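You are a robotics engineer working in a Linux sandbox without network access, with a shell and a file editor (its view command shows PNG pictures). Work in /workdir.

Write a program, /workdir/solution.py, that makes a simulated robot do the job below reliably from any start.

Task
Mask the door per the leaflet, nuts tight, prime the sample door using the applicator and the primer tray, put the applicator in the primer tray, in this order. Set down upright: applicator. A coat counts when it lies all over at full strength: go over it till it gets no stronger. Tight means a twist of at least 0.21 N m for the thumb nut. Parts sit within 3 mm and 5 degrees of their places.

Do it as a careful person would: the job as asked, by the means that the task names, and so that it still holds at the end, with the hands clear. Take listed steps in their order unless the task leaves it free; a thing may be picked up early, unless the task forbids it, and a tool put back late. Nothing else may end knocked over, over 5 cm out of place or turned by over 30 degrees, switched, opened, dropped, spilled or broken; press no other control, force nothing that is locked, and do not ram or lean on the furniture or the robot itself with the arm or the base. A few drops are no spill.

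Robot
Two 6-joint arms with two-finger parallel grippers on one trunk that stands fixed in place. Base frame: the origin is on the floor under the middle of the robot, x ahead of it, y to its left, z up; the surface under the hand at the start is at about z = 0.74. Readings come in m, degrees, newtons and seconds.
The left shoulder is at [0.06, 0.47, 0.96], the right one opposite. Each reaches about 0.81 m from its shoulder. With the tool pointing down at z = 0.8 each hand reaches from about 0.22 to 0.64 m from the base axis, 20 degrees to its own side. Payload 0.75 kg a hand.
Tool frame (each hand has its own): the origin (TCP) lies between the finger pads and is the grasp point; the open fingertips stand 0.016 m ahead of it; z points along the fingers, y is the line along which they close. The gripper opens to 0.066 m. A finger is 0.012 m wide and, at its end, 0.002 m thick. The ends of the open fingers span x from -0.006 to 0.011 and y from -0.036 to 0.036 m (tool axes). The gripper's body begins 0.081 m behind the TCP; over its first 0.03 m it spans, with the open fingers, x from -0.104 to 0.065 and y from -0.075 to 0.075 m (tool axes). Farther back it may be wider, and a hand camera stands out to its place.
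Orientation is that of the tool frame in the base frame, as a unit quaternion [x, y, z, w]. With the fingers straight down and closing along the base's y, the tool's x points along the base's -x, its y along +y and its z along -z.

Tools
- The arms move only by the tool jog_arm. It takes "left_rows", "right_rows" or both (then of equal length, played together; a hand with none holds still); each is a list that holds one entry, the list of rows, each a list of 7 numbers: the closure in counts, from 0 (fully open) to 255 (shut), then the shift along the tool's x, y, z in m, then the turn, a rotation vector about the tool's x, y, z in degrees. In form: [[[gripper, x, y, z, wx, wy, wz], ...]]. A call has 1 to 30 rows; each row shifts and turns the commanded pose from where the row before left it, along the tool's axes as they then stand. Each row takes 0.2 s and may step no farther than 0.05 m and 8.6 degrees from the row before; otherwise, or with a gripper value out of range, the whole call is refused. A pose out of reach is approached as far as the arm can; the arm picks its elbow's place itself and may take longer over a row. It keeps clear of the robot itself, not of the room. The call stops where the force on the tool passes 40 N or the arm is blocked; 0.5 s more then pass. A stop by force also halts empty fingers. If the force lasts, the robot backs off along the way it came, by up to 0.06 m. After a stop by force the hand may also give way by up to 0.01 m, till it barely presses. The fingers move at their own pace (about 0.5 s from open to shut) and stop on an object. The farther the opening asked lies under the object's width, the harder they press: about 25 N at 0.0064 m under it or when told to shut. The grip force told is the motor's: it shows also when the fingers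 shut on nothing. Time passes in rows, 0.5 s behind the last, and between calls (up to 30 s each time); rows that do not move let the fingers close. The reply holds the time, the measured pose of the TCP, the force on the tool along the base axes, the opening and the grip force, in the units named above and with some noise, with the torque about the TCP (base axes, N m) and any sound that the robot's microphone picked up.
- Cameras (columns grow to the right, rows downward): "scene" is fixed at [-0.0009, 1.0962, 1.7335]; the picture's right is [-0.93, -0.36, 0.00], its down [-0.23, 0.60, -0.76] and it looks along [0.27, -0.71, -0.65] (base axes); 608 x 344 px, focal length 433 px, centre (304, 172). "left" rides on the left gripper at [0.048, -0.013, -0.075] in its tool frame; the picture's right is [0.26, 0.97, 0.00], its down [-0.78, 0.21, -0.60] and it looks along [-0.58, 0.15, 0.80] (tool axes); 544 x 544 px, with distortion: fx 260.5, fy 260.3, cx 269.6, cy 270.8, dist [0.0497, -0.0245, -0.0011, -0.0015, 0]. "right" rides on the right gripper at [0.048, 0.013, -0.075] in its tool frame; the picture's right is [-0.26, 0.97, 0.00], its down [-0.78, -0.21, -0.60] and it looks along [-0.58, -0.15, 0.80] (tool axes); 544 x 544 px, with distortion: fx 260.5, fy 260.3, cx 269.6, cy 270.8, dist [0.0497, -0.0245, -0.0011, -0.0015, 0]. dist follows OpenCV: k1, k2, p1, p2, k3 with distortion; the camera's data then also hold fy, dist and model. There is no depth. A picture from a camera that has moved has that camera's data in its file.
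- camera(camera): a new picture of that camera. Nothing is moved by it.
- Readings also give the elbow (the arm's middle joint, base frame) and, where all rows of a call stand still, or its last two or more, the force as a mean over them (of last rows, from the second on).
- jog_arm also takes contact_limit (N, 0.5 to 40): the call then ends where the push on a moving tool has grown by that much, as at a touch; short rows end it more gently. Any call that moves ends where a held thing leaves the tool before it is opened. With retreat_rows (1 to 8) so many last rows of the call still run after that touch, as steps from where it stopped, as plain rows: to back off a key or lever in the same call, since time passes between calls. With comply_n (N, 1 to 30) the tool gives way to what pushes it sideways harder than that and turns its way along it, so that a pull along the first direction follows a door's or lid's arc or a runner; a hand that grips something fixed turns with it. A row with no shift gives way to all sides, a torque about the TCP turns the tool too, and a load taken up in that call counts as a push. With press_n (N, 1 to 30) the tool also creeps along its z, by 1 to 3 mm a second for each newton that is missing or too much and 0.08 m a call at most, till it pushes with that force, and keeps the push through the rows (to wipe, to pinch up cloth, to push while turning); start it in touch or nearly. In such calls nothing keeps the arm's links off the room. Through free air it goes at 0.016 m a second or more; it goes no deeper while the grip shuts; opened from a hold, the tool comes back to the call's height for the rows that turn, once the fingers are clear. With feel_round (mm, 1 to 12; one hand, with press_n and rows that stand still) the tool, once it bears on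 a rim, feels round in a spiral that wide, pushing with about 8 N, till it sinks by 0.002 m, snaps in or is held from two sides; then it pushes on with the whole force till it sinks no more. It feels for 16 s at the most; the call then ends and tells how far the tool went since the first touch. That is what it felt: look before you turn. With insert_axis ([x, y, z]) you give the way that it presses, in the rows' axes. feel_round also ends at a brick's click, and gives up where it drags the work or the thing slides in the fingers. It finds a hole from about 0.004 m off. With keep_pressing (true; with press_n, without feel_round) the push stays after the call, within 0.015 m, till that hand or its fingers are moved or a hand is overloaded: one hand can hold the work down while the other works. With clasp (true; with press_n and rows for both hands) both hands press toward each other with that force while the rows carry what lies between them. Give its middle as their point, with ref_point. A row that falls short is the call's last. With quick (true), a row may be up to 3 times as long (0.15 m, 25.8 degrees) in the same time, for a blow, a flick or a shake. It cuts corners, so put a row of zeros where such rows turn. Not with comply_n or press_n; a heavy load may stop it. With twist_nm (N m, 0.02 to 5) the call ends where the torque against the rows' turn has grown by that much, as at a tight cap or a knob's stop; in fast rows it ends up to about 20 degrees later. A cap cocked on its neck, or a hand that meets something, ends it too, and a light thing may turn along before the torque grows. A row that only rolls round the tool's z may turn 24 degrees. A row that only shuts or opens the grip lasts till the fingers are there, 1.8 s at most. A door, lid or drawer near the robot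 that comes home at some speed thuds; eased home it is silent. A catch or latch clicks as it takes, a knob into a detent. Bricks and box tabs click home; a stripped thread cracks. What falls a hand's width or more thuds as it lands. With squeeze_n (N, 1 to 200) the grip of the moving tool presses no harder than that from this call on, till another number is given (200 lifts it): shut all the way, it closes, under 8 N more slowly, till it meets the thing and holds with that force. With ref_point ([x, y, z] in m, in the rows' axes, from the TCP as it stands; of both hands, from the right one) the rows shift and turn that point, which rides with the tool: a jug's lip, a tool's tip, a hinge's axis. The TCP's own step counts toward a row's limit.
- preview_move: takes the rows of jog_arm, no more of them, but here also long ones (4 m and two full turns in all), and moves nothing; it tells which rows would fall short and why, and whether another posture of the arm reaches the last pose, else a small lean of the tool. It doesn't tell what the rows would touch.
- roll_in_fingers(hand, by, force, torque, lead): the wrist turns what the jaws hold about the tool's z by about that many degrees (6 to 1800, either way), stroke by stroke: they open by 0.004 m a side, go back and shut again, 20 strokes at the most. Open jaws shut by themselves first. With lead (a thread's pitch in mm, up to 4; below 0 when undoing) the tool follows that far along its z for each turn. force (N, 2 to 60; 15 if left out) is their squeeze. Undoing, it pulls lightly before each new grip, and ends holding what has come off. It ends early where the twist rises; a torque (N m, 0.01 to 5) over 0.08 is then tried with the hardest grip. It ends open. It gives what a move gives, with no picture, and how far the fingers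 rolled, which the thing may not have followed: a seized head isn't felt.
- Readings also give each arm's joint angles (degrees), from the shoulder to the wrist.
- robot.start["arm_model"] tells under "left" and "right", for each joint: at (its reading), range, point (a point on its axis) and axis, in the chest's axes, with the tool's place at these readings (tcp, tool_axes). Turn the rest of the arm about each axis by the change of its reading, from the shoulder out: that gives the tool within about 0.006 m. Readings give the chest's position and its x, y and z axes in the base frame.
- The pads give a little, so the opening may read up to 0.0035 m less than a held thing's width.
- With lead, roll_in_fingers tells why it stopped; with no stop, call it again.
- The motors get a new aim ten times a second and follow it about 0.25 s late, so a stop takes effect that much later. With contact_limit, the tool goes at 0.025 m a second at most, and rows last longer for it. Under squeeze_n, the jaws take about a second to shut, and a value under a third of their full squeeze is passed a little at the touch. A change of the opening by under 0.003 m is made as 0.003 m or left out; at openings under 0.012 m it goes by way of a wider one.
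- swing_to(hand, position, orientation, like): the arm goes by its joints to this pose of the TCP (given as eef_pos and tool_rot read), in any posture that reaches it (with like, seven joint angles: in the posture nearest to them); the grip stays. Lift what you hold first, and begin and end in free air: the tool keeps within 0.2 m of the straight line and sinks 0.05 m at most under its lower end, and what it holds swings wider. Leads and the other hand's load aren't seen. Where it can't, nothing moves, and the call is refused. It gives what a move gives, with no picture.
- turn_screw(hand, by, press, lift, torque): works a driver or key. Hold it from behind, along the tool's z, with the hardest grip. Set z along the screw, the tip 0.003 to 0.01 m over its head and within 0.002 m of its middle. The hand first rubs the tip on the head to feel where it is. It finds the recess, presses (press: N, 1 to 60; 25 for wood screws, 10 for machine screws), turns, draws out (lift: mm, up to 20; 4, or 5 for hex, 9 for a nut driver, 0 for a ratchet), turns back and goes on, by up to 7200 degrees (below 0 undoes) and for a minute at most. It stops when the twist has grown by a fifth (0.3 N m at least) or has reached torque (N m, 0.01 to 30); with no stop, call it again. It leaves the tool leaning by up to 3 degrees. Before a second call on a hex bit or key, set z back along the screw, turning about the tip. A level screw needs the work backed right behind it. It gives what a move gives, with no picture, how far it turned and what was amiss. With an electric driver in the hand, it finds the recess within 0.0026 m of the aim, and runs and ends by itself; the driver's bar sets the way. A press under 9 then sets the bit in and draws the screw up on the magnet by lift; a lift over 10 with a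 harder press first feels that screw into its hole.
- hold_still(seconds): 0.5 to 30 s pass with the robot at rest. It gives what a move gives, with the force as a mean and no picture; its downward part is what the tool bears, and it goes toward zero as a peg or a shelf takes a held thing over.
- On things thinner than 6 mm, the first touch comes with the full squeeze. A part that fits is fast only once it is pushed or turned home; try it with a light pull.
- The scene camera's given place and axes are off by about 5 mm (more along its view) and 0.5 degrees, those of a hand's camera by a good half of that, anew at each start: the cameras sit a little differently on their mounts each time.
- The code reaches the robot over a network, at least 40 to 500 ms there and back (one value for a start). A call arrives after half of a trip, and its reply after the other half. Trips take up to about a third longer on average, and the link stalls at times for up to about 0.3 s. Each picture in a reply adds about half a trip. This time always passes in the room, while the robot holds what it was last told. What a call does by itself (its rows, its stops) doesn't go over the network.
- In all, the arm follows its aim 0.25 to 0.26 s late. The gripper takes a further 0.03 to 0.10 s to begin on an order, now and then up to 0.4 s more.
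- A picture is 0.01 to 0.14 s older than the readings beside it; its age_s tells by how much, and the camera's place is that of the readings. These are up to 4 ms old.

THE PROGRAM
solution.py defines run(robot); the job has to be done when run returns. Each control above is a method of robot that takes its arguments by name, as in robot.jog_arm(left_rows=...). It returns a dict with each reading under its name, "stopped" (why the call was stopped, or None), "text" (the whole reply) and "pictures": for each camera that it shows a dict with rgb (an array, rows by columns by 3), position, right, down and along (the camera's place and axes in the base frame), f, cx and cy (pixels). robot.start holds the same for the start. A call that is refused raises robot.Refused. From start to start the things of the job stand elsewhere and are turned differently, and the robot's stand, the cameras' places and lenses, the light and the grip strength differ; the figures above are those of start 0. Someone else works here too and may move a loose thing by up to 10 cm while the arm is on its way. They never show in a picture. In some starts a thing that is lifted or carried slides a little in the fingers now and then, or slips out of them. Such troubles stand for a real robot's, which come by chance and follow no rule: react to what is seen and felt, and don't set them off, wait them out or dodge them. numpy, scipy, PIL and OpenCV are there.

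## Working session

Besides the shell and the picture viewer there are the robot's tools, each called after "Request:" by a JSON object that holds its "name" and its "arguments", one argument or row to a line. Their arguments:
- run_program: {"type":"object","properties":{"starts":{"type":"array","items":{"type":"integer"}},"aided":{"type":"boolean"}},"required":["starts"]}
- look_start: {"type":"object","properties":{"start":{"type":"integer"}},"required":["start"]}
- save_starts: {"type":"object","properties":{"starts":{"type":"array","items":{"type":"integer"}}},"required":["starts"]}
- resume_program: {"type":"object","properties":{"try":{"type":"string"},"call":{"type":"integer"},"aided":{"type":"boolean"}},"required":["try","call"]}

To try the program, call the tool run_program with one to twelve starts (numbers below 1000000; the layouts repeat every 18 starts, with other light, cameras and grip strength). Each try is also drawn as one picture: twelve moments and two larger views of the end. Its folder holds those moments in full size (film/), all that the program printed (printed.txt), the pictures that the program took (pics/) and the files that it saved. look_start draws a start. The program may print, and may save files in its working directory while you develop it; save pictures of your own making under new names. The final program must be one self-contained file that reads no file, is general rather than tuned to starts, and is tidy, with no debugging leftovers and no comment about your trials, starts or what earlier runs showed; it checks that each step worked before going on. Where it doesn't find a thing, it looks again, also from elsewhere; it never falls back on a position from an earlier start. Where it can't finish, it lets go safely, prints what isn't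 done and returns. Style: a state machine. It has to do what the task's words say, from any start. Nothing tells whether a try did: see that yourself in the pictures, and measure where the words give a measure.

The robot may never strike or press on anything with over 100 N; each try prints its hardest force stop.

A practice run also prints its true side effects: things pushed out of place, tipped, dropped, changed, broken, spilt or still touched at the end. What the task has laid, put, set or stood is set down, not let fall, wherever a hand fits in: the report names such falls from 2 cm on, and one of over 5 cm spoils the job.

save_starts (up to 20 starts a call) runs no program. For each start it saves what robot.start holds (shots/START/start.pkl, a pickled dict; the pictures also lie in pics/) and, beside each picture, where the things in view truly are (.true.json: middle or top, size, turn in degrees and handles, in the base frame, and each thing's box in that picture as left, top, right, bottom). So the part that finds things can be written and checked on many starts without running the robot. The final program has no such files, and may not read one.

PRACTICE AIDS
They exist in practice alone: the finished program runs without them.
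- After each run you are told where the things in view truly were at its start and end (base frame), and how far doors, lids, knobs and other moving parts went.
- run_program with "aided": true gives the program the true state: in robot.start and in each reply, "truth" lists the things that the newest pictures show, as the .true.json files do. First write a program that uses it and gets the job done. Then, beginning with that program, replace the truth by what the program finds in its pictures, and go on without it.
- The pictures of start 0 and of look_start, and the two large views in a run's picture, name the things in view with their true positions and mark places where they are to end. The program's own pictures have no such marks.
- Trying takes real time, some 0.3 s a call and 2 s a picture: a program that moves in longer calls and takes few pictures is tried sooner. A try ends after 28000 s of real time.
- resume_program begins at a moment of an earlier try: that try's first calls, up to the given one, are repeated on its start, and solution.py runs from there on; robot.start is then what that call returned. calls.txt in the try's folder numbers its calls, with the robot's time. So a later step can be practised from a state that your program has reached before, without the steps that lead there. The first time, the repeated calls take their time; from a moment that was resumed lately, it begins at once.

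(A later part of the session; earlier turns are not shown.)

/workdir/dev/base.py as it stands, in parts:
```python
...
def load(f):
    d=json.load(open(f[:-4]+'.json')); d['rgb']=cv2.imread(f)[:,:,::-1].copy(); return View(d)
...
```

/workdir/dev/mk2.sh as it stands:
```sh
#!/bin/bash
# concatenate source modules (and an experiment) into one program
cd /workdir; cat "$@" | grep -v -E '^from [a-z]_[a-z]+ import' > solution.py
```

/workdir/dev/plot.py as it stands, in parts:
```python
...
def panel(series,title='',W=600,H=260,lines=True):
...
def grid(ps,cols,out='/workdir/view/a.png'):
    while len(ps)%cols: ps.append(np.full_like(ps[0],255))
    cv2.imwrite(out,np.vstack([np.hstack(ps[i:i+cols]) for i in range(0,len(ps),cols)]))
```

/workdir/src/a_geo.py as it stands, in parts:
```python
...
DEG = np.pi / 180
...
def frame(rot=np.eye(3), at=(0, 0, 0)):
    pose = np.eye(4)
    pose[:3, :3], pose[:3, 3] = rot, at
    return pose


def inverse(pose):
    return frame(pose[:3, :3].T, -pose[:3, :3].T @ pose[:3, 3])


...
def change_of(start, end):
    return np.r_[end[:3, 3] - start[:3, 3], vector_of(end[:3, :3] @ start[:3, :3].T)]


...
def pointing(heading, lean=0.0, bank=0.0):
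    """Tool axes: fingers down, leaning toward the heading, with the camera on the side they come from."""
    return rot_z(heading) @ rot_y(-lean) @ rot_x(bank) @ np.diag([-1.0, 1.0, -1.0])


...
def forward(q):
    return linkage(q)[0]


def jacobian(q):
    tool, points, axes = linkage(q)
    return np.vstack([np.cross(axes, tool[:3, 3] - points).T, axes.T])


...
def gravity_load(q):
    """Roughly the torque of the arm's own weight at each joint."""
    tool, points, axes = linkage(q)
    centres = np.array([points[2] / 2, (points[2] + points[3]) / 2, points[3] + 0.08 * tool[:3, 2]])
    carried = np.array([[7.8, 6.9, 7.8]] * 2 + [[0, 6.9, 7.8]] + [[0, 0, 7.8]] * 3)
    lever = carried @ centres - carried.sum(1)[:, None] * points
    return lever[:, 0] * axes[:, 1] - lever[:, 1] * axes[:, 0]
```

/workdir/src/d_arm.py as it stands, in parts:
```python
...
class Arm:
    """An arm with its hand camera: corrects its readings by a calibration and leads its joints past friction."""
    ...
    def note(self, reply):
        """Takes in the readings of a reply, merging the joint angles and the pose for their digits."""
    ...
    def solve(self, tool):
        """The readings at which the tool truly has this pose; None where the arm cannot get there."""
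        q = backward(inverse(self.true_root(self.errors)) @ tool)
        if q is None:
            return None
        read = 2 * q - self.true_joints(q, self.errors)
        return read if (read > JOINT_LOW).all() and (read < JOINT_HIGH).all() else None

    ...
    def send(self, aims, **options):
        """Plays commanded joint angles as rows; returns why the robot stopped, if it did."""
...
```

View /workdir/view/a.png

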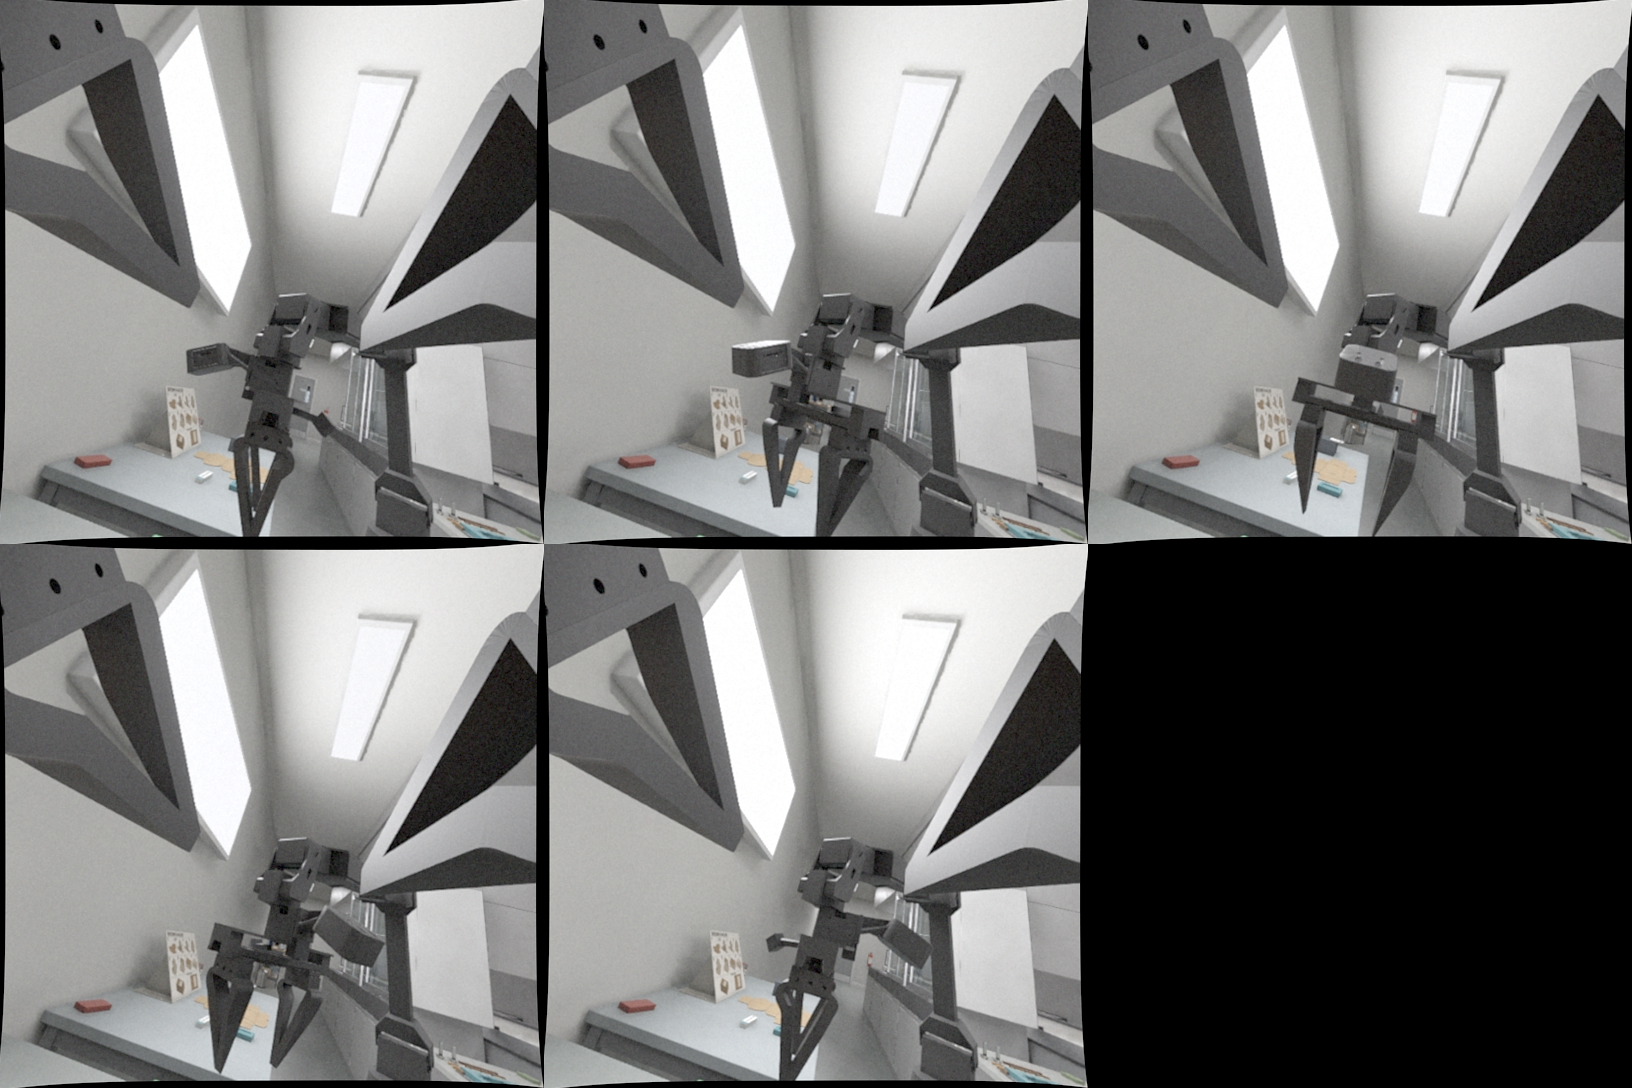

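```bash
cd /workdir/dev; head -c 1500 ../runs/006_start2/calls.txt; cat > x2.py <<'E'
from d_arm import *
import pickle
def run(robot):
    base=inverse(frame(at=(.45,0,.74))); log=[]
    a=Arm(robot,'right',base)
    def rec(tag): log.append((tag,a.aim.copy(),a.read.copy(),a.reply.get('right_mean force'),a.reply['right_ft_torque'],a.reply['time_s']))
    A=a.solve(frame(pointing(.6,.3),(0.05,-.15,.2))); T=a.root@forward(A)
    a.note(robot.swing_to(hand='right',position=list(map(float,T[:3,3])),orientation=list(map(float,Rotation.from_matrix(T[:3,:3]).as_quat())))); a.aim=A.copy()
    B=A-3*DEG*np.array([1,1.5,1,1,1,1])
    for k in range(14): a.send([B]); a.send([A]*3); rec('two')
    for k in range(14): a.send([B,B,B,A,A,A]); rec('one')
    for k in range(14): a.send(list(np.linspace(A,B,5))+list(np.linspace(B,A,14))); rec('slow')
    for k in range(10): a.note(robot.jog_arm(right_rows=[[[0]*7]*3])); rec('zero')
    for k in range(14): a.note(robot.jog_arm(right_rows=[[[0,1e-5*(-1)**k,0,0,0,0,0]]+[[0]*7]*2])); rec('tiny')
    for k in range(14): a.note(robot.jog_arm(right_rows=[[[0,3e-4*(-1)**k,0,0,0,0,0]]+[[0]*7]*2])); rec('small')
    for k in range(14): a.note(robot.jog_arm(right_rows=[[[0,0,0,0,0,0,.3*(-1)**k]]+[[0]*7]*2])); rec('roll')
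    for k in range(10): a.send([B,B,B,A,A,A],contact_limit=40); rec('limit')
    for k in range(30): a.send([a.aim+.05*DEG]*3); rec('stairs')
    pickle.dump(log,open('log.pkl','wb'))
E
./mk2.sh src/a_geo.py src/b_shapes.py src/c_eye.py src/d_arm.py dev/x2.py
```

```text
1 4.9 s jog_arm
2 8.3 s jog_arm
3 13.4 s jog_arm
4 13.7 s camera
5 17.5 s jog_arm
6 17.8 s camera
7 21.3 s jog_arm
8 21.5 s camera
9 28.1 s jog_arm
10 28.4 s camera
11 33.2 s jog_arm
12 33.4 s camera
13 36.6 s jog_arm
14 36.8 s camera
15 41.4 s jog_arm
16 41.7 s camera
17 45.3 s jog_arm
18 45.5 s camera
19 53.2 s jog_arm
20 54.3 s jog_arm
21 54.6 s camera
22 62.3 s jog_arm
23 69.1 s jog_arm
24 71.0 s jog_arm
25 71.3 s camera
26 79.0 s jog_arm
27 81.0 s jog_arm
28 87.8 s jog_arm
29 88.0 s camera
30 92.7 s jog_arm
31 93.0 s camera
32 96.9 s jog_arm
33 97.1 s camera
34 100.8 s jog_arm
35 101.0 s camera
36 104.8 s jog_arm
37 105.0 s camera
38 108.7 s jog_arm
39 109.0 s camera
40 113.1 s jog_arm
41 113.4 s camera
42 121.5 s jog_arm
43 123.7 s jog_arm
44 123.9 s camera
45 128.1 s jog_arm
46 128.4 s camera
47 132.2 s jog_arm
48 132.5 s camera
49 140.2 s jog_arm
50 141.6 s jog_arm
51 142.6 s swing_to
52 146.0 s jog_arm
53 148.3 s jog_arm
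54 149.3 s jog_arm
55 150.2 s jog_arm
56 151.2 s jog_arm
57 152.1 s jog_arm
58 153.1 s jog_arm
59 154.6 s jog_arm
60 155.5 s jog_arm
61 156.5 s jog_arm
62 157.4 s jog_arm
63 161.2 s hold_still
64 163.5 s jog_arm
65 165.9 s jog_arm
66 166.9 s jog_arm
67 167.8 s jog_arm
68 168.8 s jog_arm
69 169.7 s jog_arm
70 170.7 s jog_arm
71 172.3 s jog_arm
72 173.2 s jog_arm
73 174.2 s jog_arm
74 175.2 s jog_arm
75 178.9 s hold_still
76 182.5 s jog_arm
77 184.8 s jog_arm
78 185.9 s jog_arm
79 186.9 s jog_arm
80 187.9 s jog_arm
81 188.9 s jog_arm
82 189.8 s jog_arm
```

Request:
{"name": "run_program", "arguments": {
  "starts": [2]
}}

```text
start 2: the program ran to its end; ended at 329 s after 149 calls; force stops 0; side effects: none; picture: runs/007_start2/film.png
truly, at the start (base frame, m): end shield middle [0.425, 0.319, 0.75], turned -92.0 degrees; side shield middle [0.384, 0.418, 0.751], turned -1.0 degrees; end shield middle [0.348, -0.057, 0.75], turned -80.0 degrees; side shield middle [0.382, 0.622, 0.751], turned 29.0 degrees; thumb nut middle [0.386, -0.304, 0.754], turned -116.0 degrees; thumb nut middle [0.668, -0.171, 0.754], turned -67.0 degrees; applicator middle [0.28, -0.173, 0.769], turned 23.0 degrees; sample door middle [0.395, 0.13, 0.761], turned -90.0 degrees; primer tray middle [0.485, -0.185, 0.749], turned -90.0 degrees; mask tray top [0.485, -0.185, 0.744], turned -90.0 degrees; leaflet middle [0.689, 0.13, 0.873], turned -95.0 degrees
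truly, at the end (base frame, m): end shield middle [0.425, 0.319, 0.75], turned -92.0 degrees; side shield middle [0.384, 0.418, 0.751], turned -1.0 degrees; end shield middle [0.348, -0.057, 0.75], turned -80.0 degrees; side shield middle [0.382, 0.622, 0.751], turned 29.0 degrees; thumb nut middle [0.386, -0.304, 0.754], turned -116.0 degrees; thumb nut middle [0.668, -0.171, 0.754], turned -67.0 degrees; applicator middle [0.28, -0.173, 0.769], turned 23.0 degrees; sample door middle [0.395, 0.13, 0.761], turned -90.0 degrees; primer tray middle [0.485, -0.185, 0.749], turned -90.0 degrees; mask tray top [0.485, -0.185, 0.744], turned -90.0 degrees; leaflet middle [0.689, 0.13, 0.873], turned -95.0 degrees; painted swatch middle [0.815, -0.39, 0.749], turned -76.0 degrees
```

```bash
cd /workdir/dev; cat > t4.py <<'E'
import sys,glob; sys.path.insert(0,'../src')
from d_arm import *
import pickle
np.set_printoptions(precision=2,suppress=True,linewidth=190,sign=' ',floatmode='fixed')
log=pickle.load(open(sorted(glob.glob('../runs/*/log.pkl'))[-1],'rb'))
print(log[0][1]/DEG)
for tag,aim,read,F,M,t in log:
    e=change_of(forward(aim),forward(read))
    print(tag.ljust(6),(read-aim)/DEG,e[:3]*1000,e[3:]/DEG,np.array(F) if F else '')
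E
python3 t4.py
```

```text
[36.24 27.99 75.31 -0.63 59.99  2.10]
two    [-0.16  0.45  0.15  0.02 -0.55 -0.38] [ 1.60 -0.63 -4.61] [-0.10 -0.01  0.20] [ 2.30  1.05  4.43]
two    [ 0.24  0.06  0.77 -0.47 -0.87  0.10] [-0.99  0.29 -4.39] [-0.32 -0.29  0.26] [ 2.81  1.15  4.40]
two    [-0.04  0.68 -0.44 -0.20 -0.43 -0.30] [ 3.09  1.06 -3.31] [-0.11 -0.31  0.30] [ 2.43  1.00  3.98]
two    [-0.28  0.30 -0.17 -0.09 -0.22 -0.47] [ 2.79 -1.53 -1.64] [-0.13 -0.19  0.20] [ 2.35  1.42  4.38]
two    [-0.33  0.22 -0.33 -0.02 -0.00 -0.56] [ 3.02 -1.73 -0.04] [-0.08 -0.20  0.21] [ 1.98  1.06  4.51]
two    [-0.19  0.17 -0.32 -0.06  0.29 -0.38] [ 1.51 -1.35  0.08] [-0.22  0.02  0.18] [ 2.30  1.33  4.27]
two    [-0.25  0.10  0.34 -0.17 -0.23 -0.38] [ 1.01 -2.82 -2.83] [-0.35  0.01  0.16] [-0.36 -0.98  2.94]
two    [-0.47  0.35 -0.14  0.03 -0.46 -0.64] [ 4.21 -2.34 -2.00] [ 0.02 -0.29  0.14] [ 2.14  0.98  4.32]
two    [-0.36  1.20 -1.33 -0.03  0.46 -0.57] [ 5.23 -0.50 -3.82] [-0.36  0.17  0.19] [-1.60 -1.23  3.05]
two    [-0.42  0.06 -0.15  0.06  0.07 -0.56] [ 2.59 -2.85  0.28] [-0.08 -0.07  0.10] [ 2.17  1.49  3.87]
two    [-0.25  0.35  0.01  0.16 -0.27 -0.34] [ 1.68 -1.15 -3.11] [-0.01  0.11  0.04] [ 2.71  1.35  4.34]
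two    [-0.07  0.14  0.08 -0.10 -0.10 -0.21] [ 0.49 -0.82 -1.73] [-0.20  0.01  0.15] [ 0.56  0.15  3.26]
two    [ 0.18  0.25  0.47 -0.15 -0.61  0.08] [-0.90  0.88 -4.62] [-0.16  0.02  0.14] [ 2.20  1.34  3.89]
two    [-0.53 -0.49  0.99  0.05 -0.59 -0.66] [ 0.94 -5.31 -0.83] [-0.06 -0.15  0.10] [ 2.48  1.21  4.04]
one    [-0.10  0.29  0.39 -0.03 -0.51 -0.18] [ 0.45 -1.00 -4.63] [-0.17  0.09  0.08] [ 1.92  0.91  3.95]
one    [-0.03  0.35  0.15 -0.05 -0.46 -0.15] [ 0.81  0.06 -3.81] [-0.10 -0.01  0.13] [ 1.27  0.81  3.60]
one    [-0.36  0.54 -0.25  0.22 -0.33 -0.56] [ 3.20 -1.04 -3.32] [ 0.06  0.01  0.13] [ 1.89  0.94  4.17]
one    [-0.36  0.15  0.27  0.08  0.14 -0.52] [ 0.42 -3.63 -3.20] [-0.39  0.42  0.12] [-1.43 -1.28  2.84]
one    [-0.20  0.38 -0.54 -0.00 -0.03 -0.34] [ 3.05 -0.13 -0.23] [ 0.03 -0.21  0.13] [ 2.34  1.02  3.89]
one    [-0.07  0.40 -0.34  0.03 -0.26 -0.24] [ 2.19  0.85 -1.40] [ 0.09 -0.19  0.15] [ 2.06  1.10  4.41]
one    [-0.16  0.57 -0.40 -0.05 -0.27 -0.36] [ 2.96  0.14 -2.71] [-0.07 -0.17  0.21] [ 2.26  1.03  4.51]
one    [-0.24  0.79 -0.74 -0.07  0.06 -0.35] [ 3.74 -0.32 -3.02] [-0.20 -0.01  0.11] [ 2.36  1.32  4.08]
one    [-0.20  0.31 -0.19 -0.03  0.07 -0.28] [ 1.57 -1.33 -1.84] [-0.20  0.09  0.07] [ 1.11  0.33  3.94]
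one    [-0.12 -0.10  0.78 -0.02 -0.61 -0.14] [-0.50 -1.86 -3.21] [-0.09  0.02  0.03] [ 0.90 -0.01  3.71]
one    [-0.27  0.44 -0.33 -0.15 -0.13 -0.46] [ 3.21 -1.42 -2.01] [-0.21 -0.18  0.20] [ 2.22  0.86  3.82]
one    [-0.17 -0.01  0.23 -0.16 -0.24 -0.35] [ 1.01 -1.82 -1.03] [-0.19 -0.16  0.21] [ 1.98  0.95  4.04]
one    [-0.12 -0.33  0.95 -0.14 -0.55 -0.38] [-1.01 -2.65 -2.11] [-0.24 -0.09  0.28] [ 1.80  0.85  3.77]
one    [-0.46 -0.22  0.84  0.02 -0.85 -0.69] [ 1.77 -4.04 -2.21] [-0.02 -0.28  0.20] [ 2.36  0.75  4.30]
slow   [-0.23  0.31 -0.17 -0.11  0.06 -0.50] [ 1.80 -1.74 -1.93] [-0.32  0.02  0.27] 
slow   [-0.26  0.14  0.29 -0.05 -0.41 -0.52] [ 1.51 -2.10 -2.62] [-0.17 -0.10  0.26] 
slow   [-0.25  0.24 -0.11 -0.05 -0.11 -0.40] [ 2.11 -1.60 -1.52] [-0.15 -0.07  0.15] 
slow   [-0.23  0.32 -0.30 -0.26 -0.01 -0.48] [ 2.74 -1.61 -1.22] [-0.32 -0.21  0.29] 
slow   [-0.43  0.23 -0.14  0.03  0.08 -0.67] [ 2.52 -3.03 -1.42] [-0.23  0.05  0.20] 
slow   [-0.08  0.39 -0.33 -0.16 -0.03 -0.05] [ 1.89 -0.14 -1.61] [-0.16 -0.08  0.01] 
slow   [-0.15  0.75 -0.88 -0.09  0.26 -0.20] [ 3.27  0.26 -2.02] [-0.19  0.02  0.06] 
slow   [-0.07  0.48 -0.63 -0.30  0.18  0.04] [ 2.59 -0.03 -0.91] [-0.24 -0.14 -0.04] 
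slow   [-0.10  0.72 -1.01 -0.22  0.28 -0.15] [ 3.65  0.68 -0.92] [-0.20 -0.16  0.09] 
slow   [-0.18  0.99 -1.26 -0.12  0.37 -0.15] [ 4.48  0.72 -2.12] [-0.19 -0.01 -0.01] 
slow   [-0.09  0.64 -0.65 -0.22  0.13 -0.19] [ 2.71  0.07 -2.21] [-0.29 -0.06  0.14] 
slow   [-0.19  1.05 -1.40 -0.43  0.52 -0.32] [ 5.19 -0.08 -1.92] [-0.52 -0.16  0.21] 
slow   [-0.07  0.97 -1.52 -0.17  0.59 -0.30] [ 4.38  1.68 -0.52] [-0.23 -0.12  0.25] 
slow   [-0.18  0.98 -1.42 -0.18  0.37 -0.42] [ 5.18  0.99 -1.01] [-0.20 -0.23  0.26] 
zero   [-0.15  1.02 -1.33 -0.16  0.38 -0.41] [ 4.61  1.00 -2.02] [-0.27 -0.10  0.27] [ 2.55  0.99  4.27]
zero   [-0.15  1.04 -1.25 -0.14  0.37 -0.39] [ 4.29  0.87 -2.62] [-0.30 -0.01  0.26] [ 1.98  0.58  3.82]
zero   [-0.12  1.06 -1.21 -0.17  0.38 -0.38] [ 4.02  0.87 -3.11] [-0.36  0.03  0.28] [ 1.18  0.24  3.61]
zero   [-0.12  1.05 -1.13 -0.16  0.38 -0.38] [ 3.71  0.67 -3.52] [-0.40  0.09  0.28] [ 0.18 -0.42  3.10]
zero   [-0.11  1.09 -1.11 -0.16  0.39 -0.38] [ 3.55  0.69 -3.93] [-0.43  0.14  0.28] [-0.45 -0.80  2.78]
zero   [-0.09  1.12 -1.13 -0.14  0.41 -0.37] [ 3.42  0.87 -4.14] [-0.43  0.18  0.29] [-0.98 -0.89  2.28]
zero   [-0.10  1.14 -1.10 -0.12  0.45 -0.37] [ 3.17  0.73 -4.53] [-0.47  0.26  0.29] [-1.39 -1.41  2.35]
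zero   [-0.08  1.16 -1.06 -0.14  0.44 -0.36] [ 2.98  0.76 -5.01] [-0.51  0.30  0.30] [-1.47 -1.70  2.52]
zero   [-0.07  1.18 -1.05 -0.13  0.43 -0.36] [ 2.89  0.77 -5.30] [-0.53  0.32  0.30] [-2.19 -1.69  1.86]
zero   [-0.07  1.22 -1.05 -0.16  0.49 -0.36] [ 2.80  0.57 -5.63] [-0.60  0.38  0.30] [-2.04 -1.86  2.17]
tiny   [-0.07  1.23 -1.03 -0.16  0.48 -0.36] [ 2.71  0.58 -5.83] [-0.61  0.40  0.31] [-2.31 -2.06  1.42]
tiny   [-0.06  1.24 -1.01 -0.16  0.48 -0.36] [ 2.62  0.58 -6.11] [-0.63  0.42  0.31] [-2.21 -1.86  1.62]
tiny   [-0.04  1.25 -1.00 -0.17  0.47 -0.29] [ 2.44  0.69 -6.30] [-0.64  0.44  0.27] [-2.69 -2.39  1.64]
tiny   [-0.03  1.24 -0.94 -0.17  0.44 -0.28] [ 2.31  0.67 -6.50] [-0.64  0.45  0.28] [-2.54 -2.18  1.54]
tiny   [-0.03  1.25 -0.93 -0.17  0.43 -0.28] [ 2.22  0.68 -6.69] [-0.65  0.47  0.28] [-2.69 -2.33  1.38]
tiny   [-0.01  1.30 -0.97 -0.15  0.46 -0.28] [ 2.21  0.86 -6.93] [-0.65  0.51  0.28] [-2.60 -2.23  1.25]
tiny   [-0.01  1.31 -0.96 -0.15  0.46 -0.28] [ 2.12  0.87 -7.02] [-0.66  0.52  0.29] [-2.64 -2.07  1.43]
tiny   [-0.01  1.32 -0.95 -0.15  0.45 -0.28] [ 2.12  0.87 -7.22] [-0.67  0.53  0.29] [-2.78 -2.25  0.96]
tiny   [-0.00  1.33 -0.94 -0.15  0.45 -0.27] [ 2.03  0.87 -7.41] [-0.68  0.55  0.29] [-2.32 -2.01  1.13]
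tiny   [-0.01  1.34 -0.93 -0.17  0.50 -0.26] [ 1.92  0.66 -7.53] [-0.73  0.59  0.28] [-2.68 -2.13  1.05]
tiny   [-0.00  1.35 -0.91 -0.17  0.50 -0.26] [ 1.83  0.66 -7.72] [-0.75  0.61  0.28] [-2.35 -1.97  1.11]
tiny   [-0.00  1.36 -0.91 -0.17  0.49 -0.26] [ 1.83  0.66 -7.82] [-0.75  0.62  0.28] [-2.47 -2.03  1.02]
tiny   [-0.00  1.38 -0.93 -0.17  0.50 -0.26] [ 1.85  0.68 -7.94] [-0.76  0.63  0.28] [-2.39 -1.99  0.80]
tiny   [-0.01  1.42 -0.93 -0.17  0.48 -0.26] [ 1.94  0.67 -8.32] [-0.77  0.64  0.28] [-2.49 -1.90  0.77]
small  [-0.00  1.42 -0.91 -0.17  0.48 -0.26] [ 1.85  0.67 -8.42] [-0.78  0.66  0.28] [-1.74 -1.01  0.97]
small  [-0.01  1.44 -0.91 -0.16  0.50 -0.26] [ 1.82  0.57 -8.63] [-0.80  0.70  0.27] [-1.93 -0.79  1.03]
small  [-0.01  1.45 -0.91 -0.16  0.50 -0.26] [ 1.82  0.57 -8.72] [-0.80  0.70  0.27] [-1.72 -1.26  1.07]
small  [-0.01  1.46 -0.91 -0.16  0.49 -0.26] [ 1.82  0.57 -8.82] [-0.80  0.71  0.27] [-1.95 -0.98  0.36]
small  [-0.01  1.46 -0.93 -0.16  0.49 -0.26] [ 1.91  0.65 -8.72] [-0.79  0.69  0.27] [ 0.48  0.45  1.80]
small  [-0.01  1.47 -0.92 -0.16  0.49 -0.26] [ 1.82  0.66 -8.82] [-0.80  0.70  0.27] [-1.03 -0.63  0.94]
small  [-0.00  1.47 -0.90 -0.16  0.49 -0.26] [ 1.73  0.66 -8.91] [-0.80  0.72  0.28] [-1.15 -1.15  0.97]
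small  [ 0.00  1.49 -0.92 -0.14  0.51 -0.26] [ 1.69  0.74 -9.02] [-0.81  0.74  0.28] [-0.25 -0.53  0.97]
small  [ 0.01  1.50 -0.93 -0.14  0.52 -0.26] [ 1.63  0.76 -9.15] [-0.82  0.77  0.28] [ 0.04 -0.14  0.96]
small  [ 0.01  1.51 -0.93 -0.14  0.52 -0.26] [ 1.63  0.76 -9.24] [-0.82  0.77  0.28] [-3.99 -2.75  0.02]
small  [ 0.01  1.53 -0.94 -0.14  0.51 -0.26] [ 1.71  0.84 -9.24] [-0.81  0.76  0.28] [-6.34 -3.92 -0.62]
small  [ 0.01  1.53 -0.94 -0.14  0.51 -0.26] [ 1.71  0.84 -9.24] [-0.81  0.76  0.28] [-6.65 -5.36 -0.93]
small  [ 0.02  1.53 -0.97 -0.14  0.50 -0.25] [ 1.79  1.02 -9.14] [-0.79  0.74  0.29] [-6.12 -5.03 -0.88]
small  [ 0.03  1.55 -1.00 -0.15  0.50 -0.25] [ 1.84  1.15 -9.12] [-0.79  0.72  0.30] [-6.28 -4.46 -0.33]
roll   [ 0.03  1.57 -1.05 -0.24  0.58  0.15] [ 1.98  0.85 -9.12] [-0.80  0.78 -0.07] [-5.79 -4.84 -1.24]
roll   [ 0.03  1.57 -1.05 -0.24  0.58  0.15] [ 1.98  0.85 -9.12] [-0.80  0.78 -0.07] [-5.02 -4.53 -1.06]
roll   [ 0.03  1.57 -1.05 -0.24  0.58  0.15] [ 1.98  0.85 -9.12] [-0.80  0.78 -0.07] [-4.77 -3.91 -1.04]
roll   [ 0.04  1.59 -1.08 -0.25  0.59  0.22] [ 1.99  0.97 -9.15] [-0.80  0.78 -0.12] [-4.36 -3.50 -0.63]
roll   [ 0.05  1.61 -1.10 -0.25  0.64  0.22] [ 1.88  0.96 -9.23] [-0.83  0.82 -0.12] [-4.32 -3.45 -0.74]
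roll   [ 0.05  1.63 -1.13 -0.27  0.68  0.18] [ 1.90  0.99 -9.22] [-0.86  0.82 -0.07] [-3.58 -2.66 -0.78]
roll   [ 0.06  1.63 -1.11 -0.29  0.69  0.23] [ 1.83  0.88 -9.42] [-0.89  0.84 -0.10] [-3.26 -2.93 -0.14]
roll   [ 0.08  1.63 -1.11 -0.31  0.69  0.29] [ 1.73  0.99 -9.42] [-0.89  0.85 -0.15] [-2.25 -2.51 -0.12]
roll   [ 0.08  1.64 -1.11 -0.31  0.69  0.29] [ 1.73  0.99 -9.52] [-0.89  0.85 -0.15] [-3.85 -3.43 -1.22]
roll   [ 0.09  1.64 -1.11 -0.30  0.69  0.30] [ 1.63  1.08 -9.52] [-0.89  0.86 -0.14] [-3.75 -3.16 -1.02]
roll   [ 0.09  1.65 -1.14 -0.30  0.74  0.30] [ 1.61  1.07 -9.50] [-0.91  0.88 -0.14] [-3.00 -3.31 -0.82]
roll   [ 0.10  1.65 -1.14 -0.30  0.74  0.30] [ 1.52  1.17 -9.50] [-0.91  0.89 -0.13] [-2.80 -2.96 -0.63]
roll   [ 0.10  1.65 -1.14 -0.30  0.74  0.30] [ 1.52  1.17 -9.50] [-0.91  0.89 -0.13] [-2.69 -2.55 -0.83]
roll   [ 0.11  1.66 -1.13 -0.29  0.74  0.31] [ 1.42  1.26 -9.60] [-0.91  0.90 -0.12] [-2.55 -2.31 -0.51]
limit  [ 0.05  1.02 -1.15 -0.47  0.07 -0.04] [ 4.22  1.96 -2.72] [-0.34 -0.33  0.20] [ 1.87  0.73  4.26]
limit  [-0.04  1.06 -1.44 -0.25  0.29  0.04] [ 4.79  2.15 -1.53] [-0.12 -0.22 -0.02] [ 2.42  1.08  4.34]
limit  [-0.30  0.90 -1.72 -0.05  0.67 -0.38] [ 5.94  0.58  1.28] [-0.05 -0.21  0.07] [ 2.37  0.84  4.59]
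limit  [-0.17  0.25 -0.57 -0.27  0.43 -0.07] [ 2.28 -1.34  0.69] [-0.30 -0.08 -0.04] [ 1.84  0.57  3.72]
limit  [-0.05  0.08 -0.67 -0.23  0.49 -0.13] [ 1.80 -0.14  2.85] [-0.15 -0.23  0.12] [ 1.70  1.07  4.11]
limit  [-0.18  0.45 -0.23 -0.28 -0.27 -0.18] [ 2.93 -1.04 -2.60] [-0.24 -0.23  0.06] [ 2.76  1.06  4.21]
limit  [ 0.18  0.85 -1.15 -0.25  0.14  0.08] [ 2.99  3.37 -1.21] [-0.08 -0.26  0.16] [ 2.08  0.87  4.25]
limit  [-0.30  0.52 -0.42 -0.28 -0.15 -0.29] [ 3.94 -1.72 -2.21] [-0.26 -0.24  0.04] [ 1.80  0.57  3.90]
limit  [-0.05  0.84 -0.35 -0.27 -0.35 -0.27] [ 2.70  0.37 -5.51] [-0.35 -0.08  0.28] [ 2.31  1.15  4.35]
limit  [-0.11  0.72 -1.69 -0.22  0.92 -0.16] [ 4.45  1.09  2.57] [-0.19 -0.20  0.08] [ 2.30  0.83  4.28]
stairs [-0.11  0.79 -1.58 -0.31  0.90 -0.13] [ 4.22  0.63  1.22] [-0.34 -0.11  0.07] [ 2.33  1.08  5.06]
stairs [-0.17  0.93 -1.59  0.03  0.93 -0.18] [ 3.88  0.95 -0.06] [-0.18  0.21 -0.01] [-3.98 -2.65  2.02]
stairs [-0.22  1.01 -1.59 -0.00  0.88 -0.23] [ 4.32  0.61 -0.81] [-0.23  0.20 -0.00] [-2.24 -1.54  3.26]
stairs [-0.06  1.15 -1.53 -0.05  0.96 -0.18] [ 3.02  1.36 -2.50] [-0.42  0.40  0.12] [-4.37 -4.26  1.36]
stairs [-0.10  1.15 -1.40 -0.10  0.93 -0.21] [ 2.95  0.61 -3.30] [-0.53  0.45  0.12] [ 4.25  2.11  5.09]
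stairs [-0.08  1.15 -1.15 -0.19  0.80 -0.11] [ 2.40  0.15 -4.68] [-0.65  0.51  0.07] [ 4.77  2.79  5.19]
stairs [-0.12  1.10 -1.15 -0.24  0.71 -0.16] [ 2.99 -0.12 -4.15] [-0.61  0.37  0.08] [ 0.06 -0.33  3.58]
stairs [-0.05  1.05 -1.14 -0.33  0.67 -0.15] [ 2.87  0.25 -3.72] [-0.64  0.25  0.17] [ 2.98  1.39  3.35]
stairs [ 0.03  1.03 -1.00 -0.37  0.60 -0.03] [ 2.16  0.49 -4.29] [-0.68  0.29  0.14] [ 5.59  2.84  5.34]
stairs [-0.03  1.02 -1.02 -0.03  0.56 -0.08] [ 2.02  1.09 -3.98] [-0.37  0.42  0.06] [-1.46 -1.60  2.97]
stairs [-0.06  0.98 -1.02 -0.10  0.51 -0.12] [ 2.50  0.80 -3.58] [-0.38  0.30  0.08] [-1.91 -2.07  2.89]
stairs [-0.01  0.97 -0.95 -0.13  0.48 -0.07] [ 2.10  0.96 -3.87] [-0.41  0.31  0.09] [ 2.54  1.37  4.29]
stairs [ 0.04  0.91 -0.83 -0.23  0.37 -0.02] [ 1.83  1.01 -3.94] [-0.46  0.23  0.12] [ 5.23  2.49  4.78]
stairs [ 0.03  0.89 -0.57 -0.34  0.27 -0.03] [ 1.42  0.08 -5.24] [-0.62  0.27  0.14] [ 5.64  3.53  5.73]
stairs [-0.03  0.87 -0.54  0.12  0.21 -0.21] [ 0.95  0.87 -5.14] [-0.27  0.47  0.15] [-4.28 -2.98  0.94]
stairs [-0.08  0.85 -0.56  0.07  0.15 -0.27] [ 1.59  0.55 -4.72] [-0.26  0.34  0.16] [-1.86 -1.31  2.11]
stairs [-0.12  0.79 -0.57  0.02  0.11 -0.31] [ 2.05  0.24 -4.11] [-0.24  0.23  0.18] [ 0.57 -0.49  3.58]
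stairs [-0.07  0.75 -0.55 -0.05  0.05 -0.20] [ 2.03  0.50 -3.81] [-0.22  0.14  0.14] [ 2.35  1.06  4.87]
stairs [-0.10  0.89 -0.56 -0.11  0.31 -0.24] [ 1.50 -0.41 -5.30] [-0.52  0.42  0.17] [-6.27 -5.25  0.90]
stairs [-0.10  1.02 -0.69 -0.11  0.34 -0.27] [ 1.89 -0.19 -5.81] [-0.54  0.43  0.19] [-7.39 -6.67  0.66]
stairs [-0.05  0.98 -0.70 -0.19  0.29 -0.16] [ 1.95  0.12 -5.30] [-0.52  0.32  0.15] [ 1.77  0.87  4.23]
stairs [ 0.03  0.96 -0.72 -0.37  0.27  0.42] [ 1.96  0.40 -5.00] [-0.52  0.25 -0.28] [-2.14 -2.42  1.88]
stairs [ 0.09  0.93 -0.75 -0.48  0.21  0.48] [ 2.11  0.79 -4.49] [-0.52  0.10 -0.25] [-0.13 -0.84  3.30]
stairs [ 0.03  0.90 -0.73 -0.09  0.13  0.40] [ 1.85  1.49 -4.21] [-0.18  0.24 -0.33] [-0.22  0.51  4.29]
stairs [-0.02  0.85 -0.50 -0.13  0.10  0.36] [ 1.47  0.36 -5.13] [-0.31  0.34 -0.34] [ 1.58  1.38  4.23]
stairs [-0.07  0.83 -0.55 -0.16  0.07  0.31] [ 2.08  0.13 -4.64] [-0.29  0.23 -0.33] [ 0.00 -0.48  3.19]
stairs [-0.02  0.86 -0.44 -0.23 -0.05  0.31] [ 1.78  0.26 -5.41] [-0.35  0.21 -0.26] [ 3.80  1.96  4.37]
stairs [-0.07  0.85 -0.48 -0.26 -0.06  0.25] [ 2.34 -0.03 -5.05] [-0.34  0.13 -0.25] [-1.20 -1.46  3.09]
stairs [-0.06  0.80 -0.31 -0.30 -0.10  0.24] [ 1.79 -0.43 -5.56] [-0.43  0.17 -0.21] [ 2.59  1.41  4.38]
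stairs [-0.02  0.76 -0.17 -0.37 -0.14  0.29] [ 1.31 -0.64 -5.98] [-0.51  0.18 -0.20] [ 3.82  2.10  4.06]
```

```bash
cd /workdir/dev; cat > t5.py <<'E'
import sys,glob; sys.path.insert(0,'../src')
from d_arm import *
import pickle
from plot import *
np.set_printoptions(precision=3,suppress=True,linewidth=190,sign=' ',floatmode='fixed')
D=[]
for s in (2,3):
    log,pics=pickle.load(open(f'../runs/006_start{s}/log.pkl','rb'))
    prev=None
    for h,tag,goal,aim,read,way,F,M,t in log:
        tau=-jacobian(read).T@np.r_[F,M]
        D.append(((aim-read)/DEG,tau,gravity_load(read),(read-prev)/DEG if prev is not None else read*0,np.ones(6)*(s*2+(h=='left')))); prev=read
L,T,G,dq,K=(np.array([d[k] for d in D]) for k in range(5))
ps=[]
for j in range(6):
    A=np.c_[T[:,j],G[:,j],np.ones(len(L))]; x=np.linalg.lstsq(A,L[:,j],rcond=None)[0]; print(j,x,(A@x-L[:,j]).std(),L[:,j].std())
    ps.append(panel([(T[K[:,0]==k,j],L[K[:,0]==k,j]) for k in (4,5,6,7)],f'lead vs tau j{j}',530,300,False))
for j in range(6):
    ps.append(panel([(G[m,j] if j not in(0,5) else dq[m,j].clip(-3,3),T[m,j]) for m in (dq[:,j]>.15,dq[:,j]<-.15)],f'tau vs g j{j}',530,300,False))
    print(j,[(T[m,j].mean().round(2),T[m,j].std().round(2)) for m in (dq[:,j]>.15,dq[:,j]<-.15)])
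grid(ps,3)
E
python3 t5.py
```

```text
0 [ 0.048  0.000  0.003] 0.14768479357774966 0.1527964735776147
1 [ 0.212 -0.181 -0.109] 0.8508699990878886 1.0162288832030268
2 [ 0.095  0.376 -1.435] 0.4339689462758037 0.544932928939043
3 [ 0.095 -1.149 -0.004] 0.23921083028462478 0.28931492881058846
4 [-0.028 -0.607 -0.115] 0.36115470687098533 0.37176340606573344
5 [ 0.324  0.000 -0.004] 0.3121688613997006 0.31254791425958567
0 [(np.float64(0.36), np.float64(0.84)), (np.float64(-0.31), np.float64(0.83))]
1 [(np.float64(1.48), np.float64(2.3)), (np.float64(-0.74), np.float64(1.92))]
2 [(np.float64(3.03), np.float64(1.52)), (np.float64(-3.15), np.float64(2.65))]
3 [(np.float64(-0.0), np.float64(0.27)), (np.float64(0.01), np.float64(0.27))]
4 [(np.float64(-1.11), np.float64(2.56)), (np.float64(1.25), np.float64(1.72))]
5 [(np.float64(-0.0), np.float64(0.05)), (np.float64(0.01), np.float64(0.05))]
```

View /workdir/view/a.png

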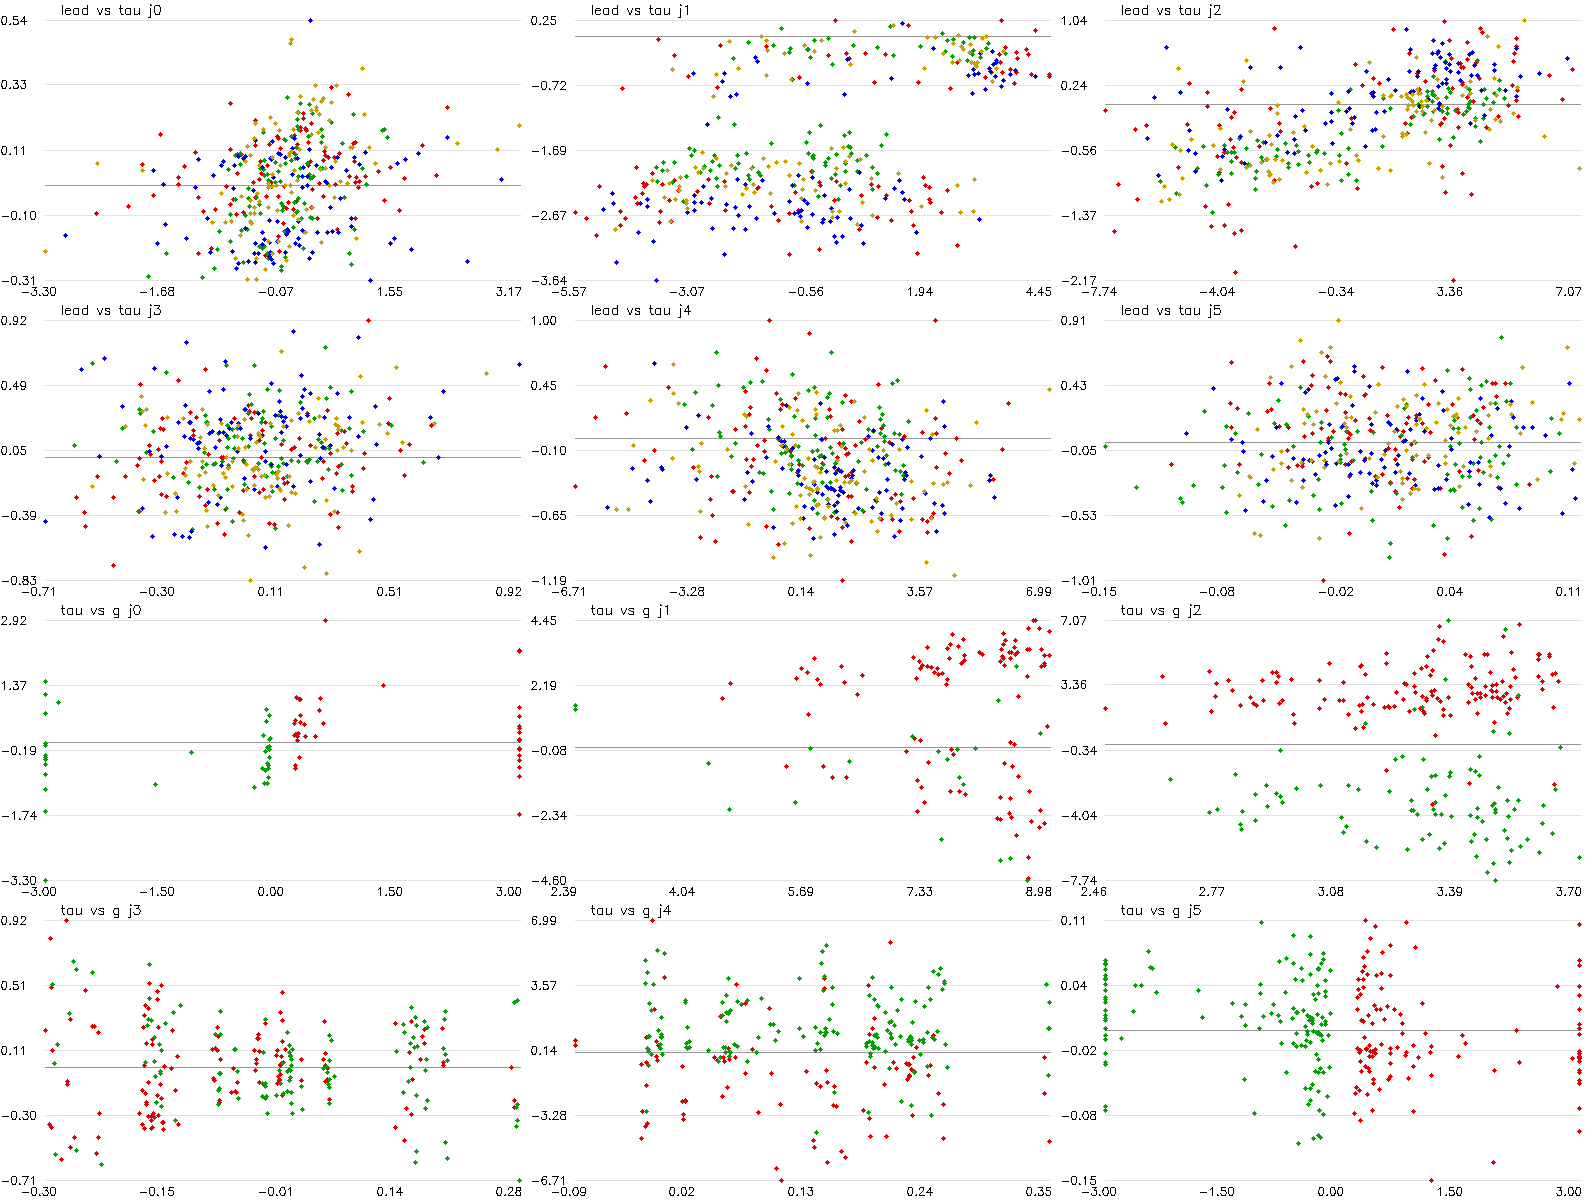

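```bash
cd /workdir/dev; sed -i 's/np.r_\[F,M\]/np.r_[F,0,0,0]/' t5.py; python3 t5.py
```

```text
0 [ 0.042  0.000  0.002] 0.14828013637016557 0.1527964735776147
1 [ 0.185 -0.183 -0.116] 0.8642979335406815 1.0162288832030268
2 [ 0.089  0.373 -1.429] 0.4345745137896691 0.544932928939043
3 [ 0.003 -1.168 -0.004] 0.24044971068570603 0.28931492881058846
4 [-0.034 -0.599 -0.111] 0.35703181538044393 0.37176340606573344
5 [-0.000  0.000 -0.002] 0.31254791425958567 0.31254791425958567
0 [(np.float64(0.36), np.float64(0.87)), (np.float64(-0.31), np.float64(0.9))]
1 [(np.float64(1.69), np.float64(2.57)), (np.float64(-0.7), np.float64(1.98))]
2 [(np.float64(3.3), np.float64(1.58)), (np.float64(-3.29), np.float64(2.82))]
3 [(np.float64(-0.08), np.float64(0.27)), (np.float64(0.08), np.float64(0.26))]
4 [(np.float64(-1.4), np.float64(2.65)), (np.float64(1.57), np.float64(1.75))]
5 [(np.float64(0.0), np.float64(0.0)), (np.float64(0.0), np.float64(0.0))]
```

View /workdir/view/a.png

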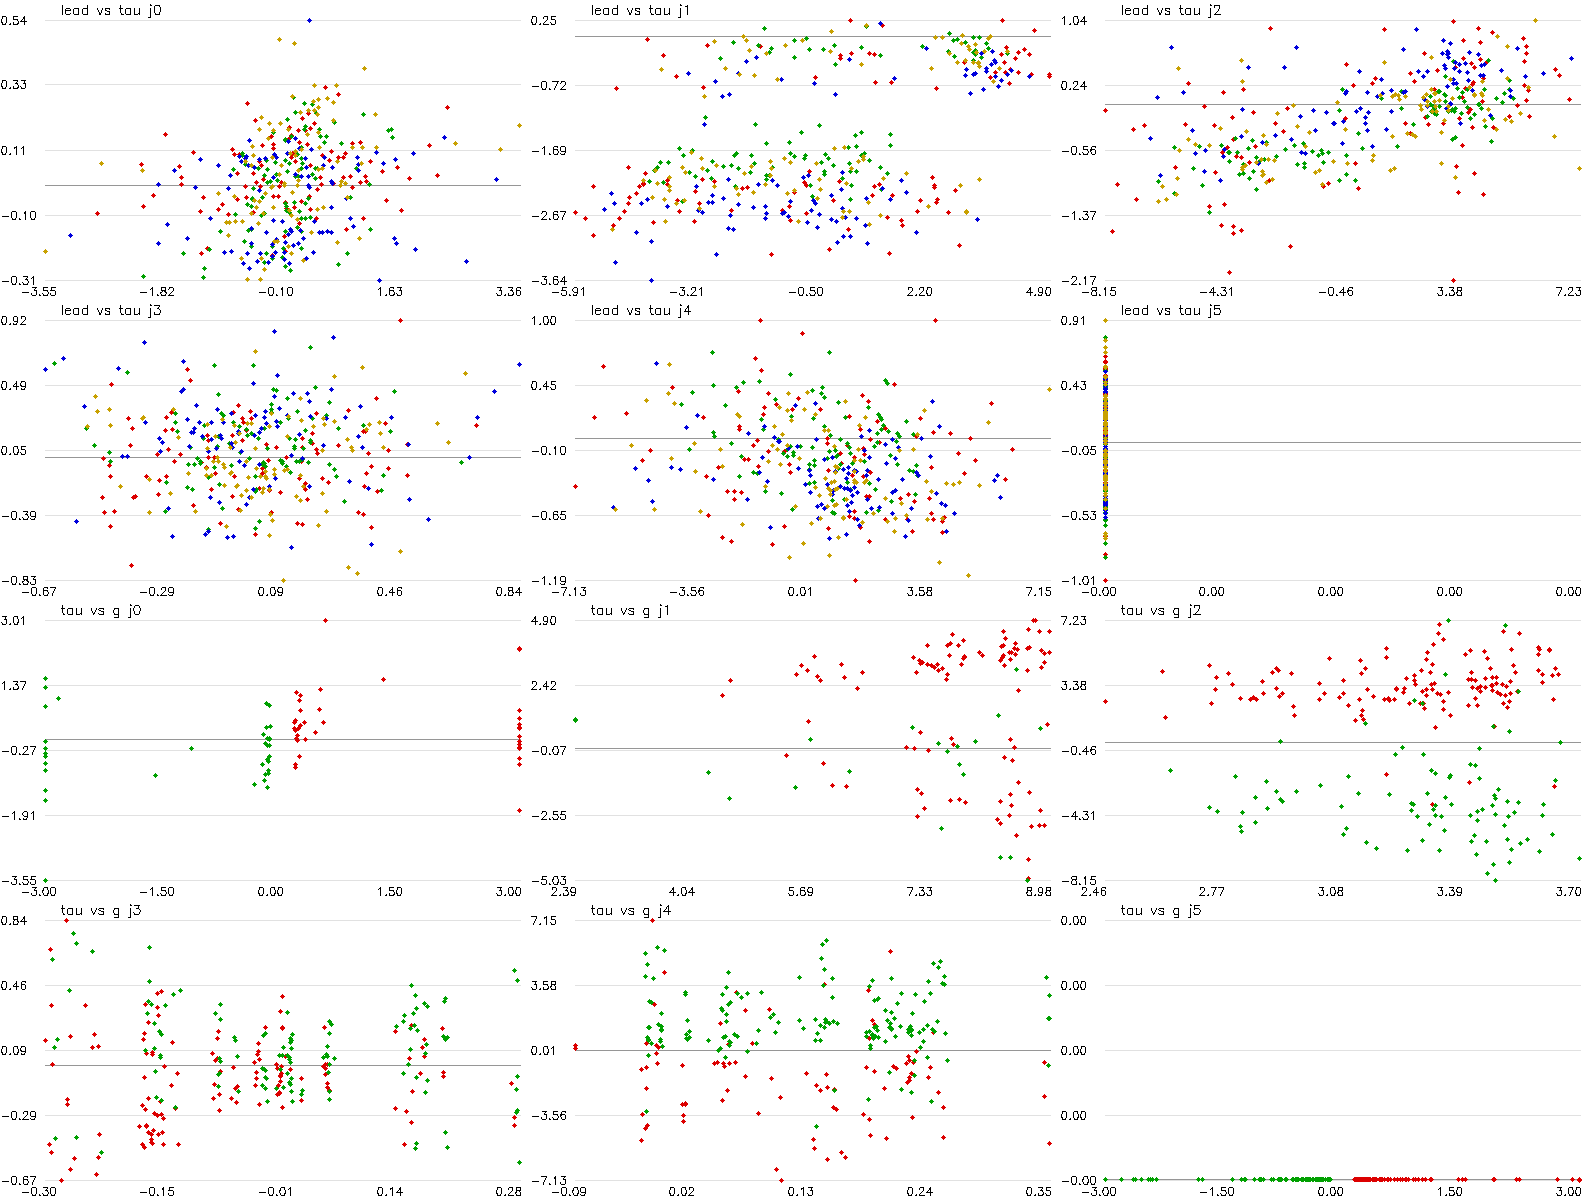

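```bash
cd /workdir/dev; sed -i 's/tau=-jacobian(read).T@np.r_\[F,0,0,0\]/_,P,A=linkage(read); tau=-np.cross(A,P[3]-P)@F; tau[3:]=-A[3:]@M/' t5.py; python3 t5.py
```

```text
0 [ 0.206  0.000  0.007] 0.13174339150278536 0.1527964735776147
1 [ 0.402 -0.189  0.182] 0.2679247218680856 1.0162288832030268
2 [ 0.207  0.403 -1.488] 0.4296105559418204 0.544932928939043
3 [ 1.035 -0.964 -0.004] 0.22712045949855184 0.28931492881058846
4 [ 0.512 -0.496 -0.109] 0.3226074224330469 0.37176340606573344
5 [ 0.324  0.000 -0.004] 0.3121688613997006 0.31254791425958567
0 [(np.float64(0.27), np.float64(0.29)), (np.float64(-0.3), np.float64(0.27))]
1 [(np.float64(2.24), np.float64(0.67)), (np.float64(-3.1), np.float64(1.43))]
2 [(np.float64(1.45), np.float64(0.7)), (np.float64(-1.61), np.float64(0.84))]
3 [(np.float64(0.07), np.float64(0.05)), (np.float64(-0.07), np.float64(0.05))]
4 [(np.float64(0.29), np.float64(0.2)), (np.float64(-0.33), np.float64(0.18))]
5 [(np.float64(-0.0), np.float64(0.05)), (np.float64(0.01), np.float64(0.05))]
```

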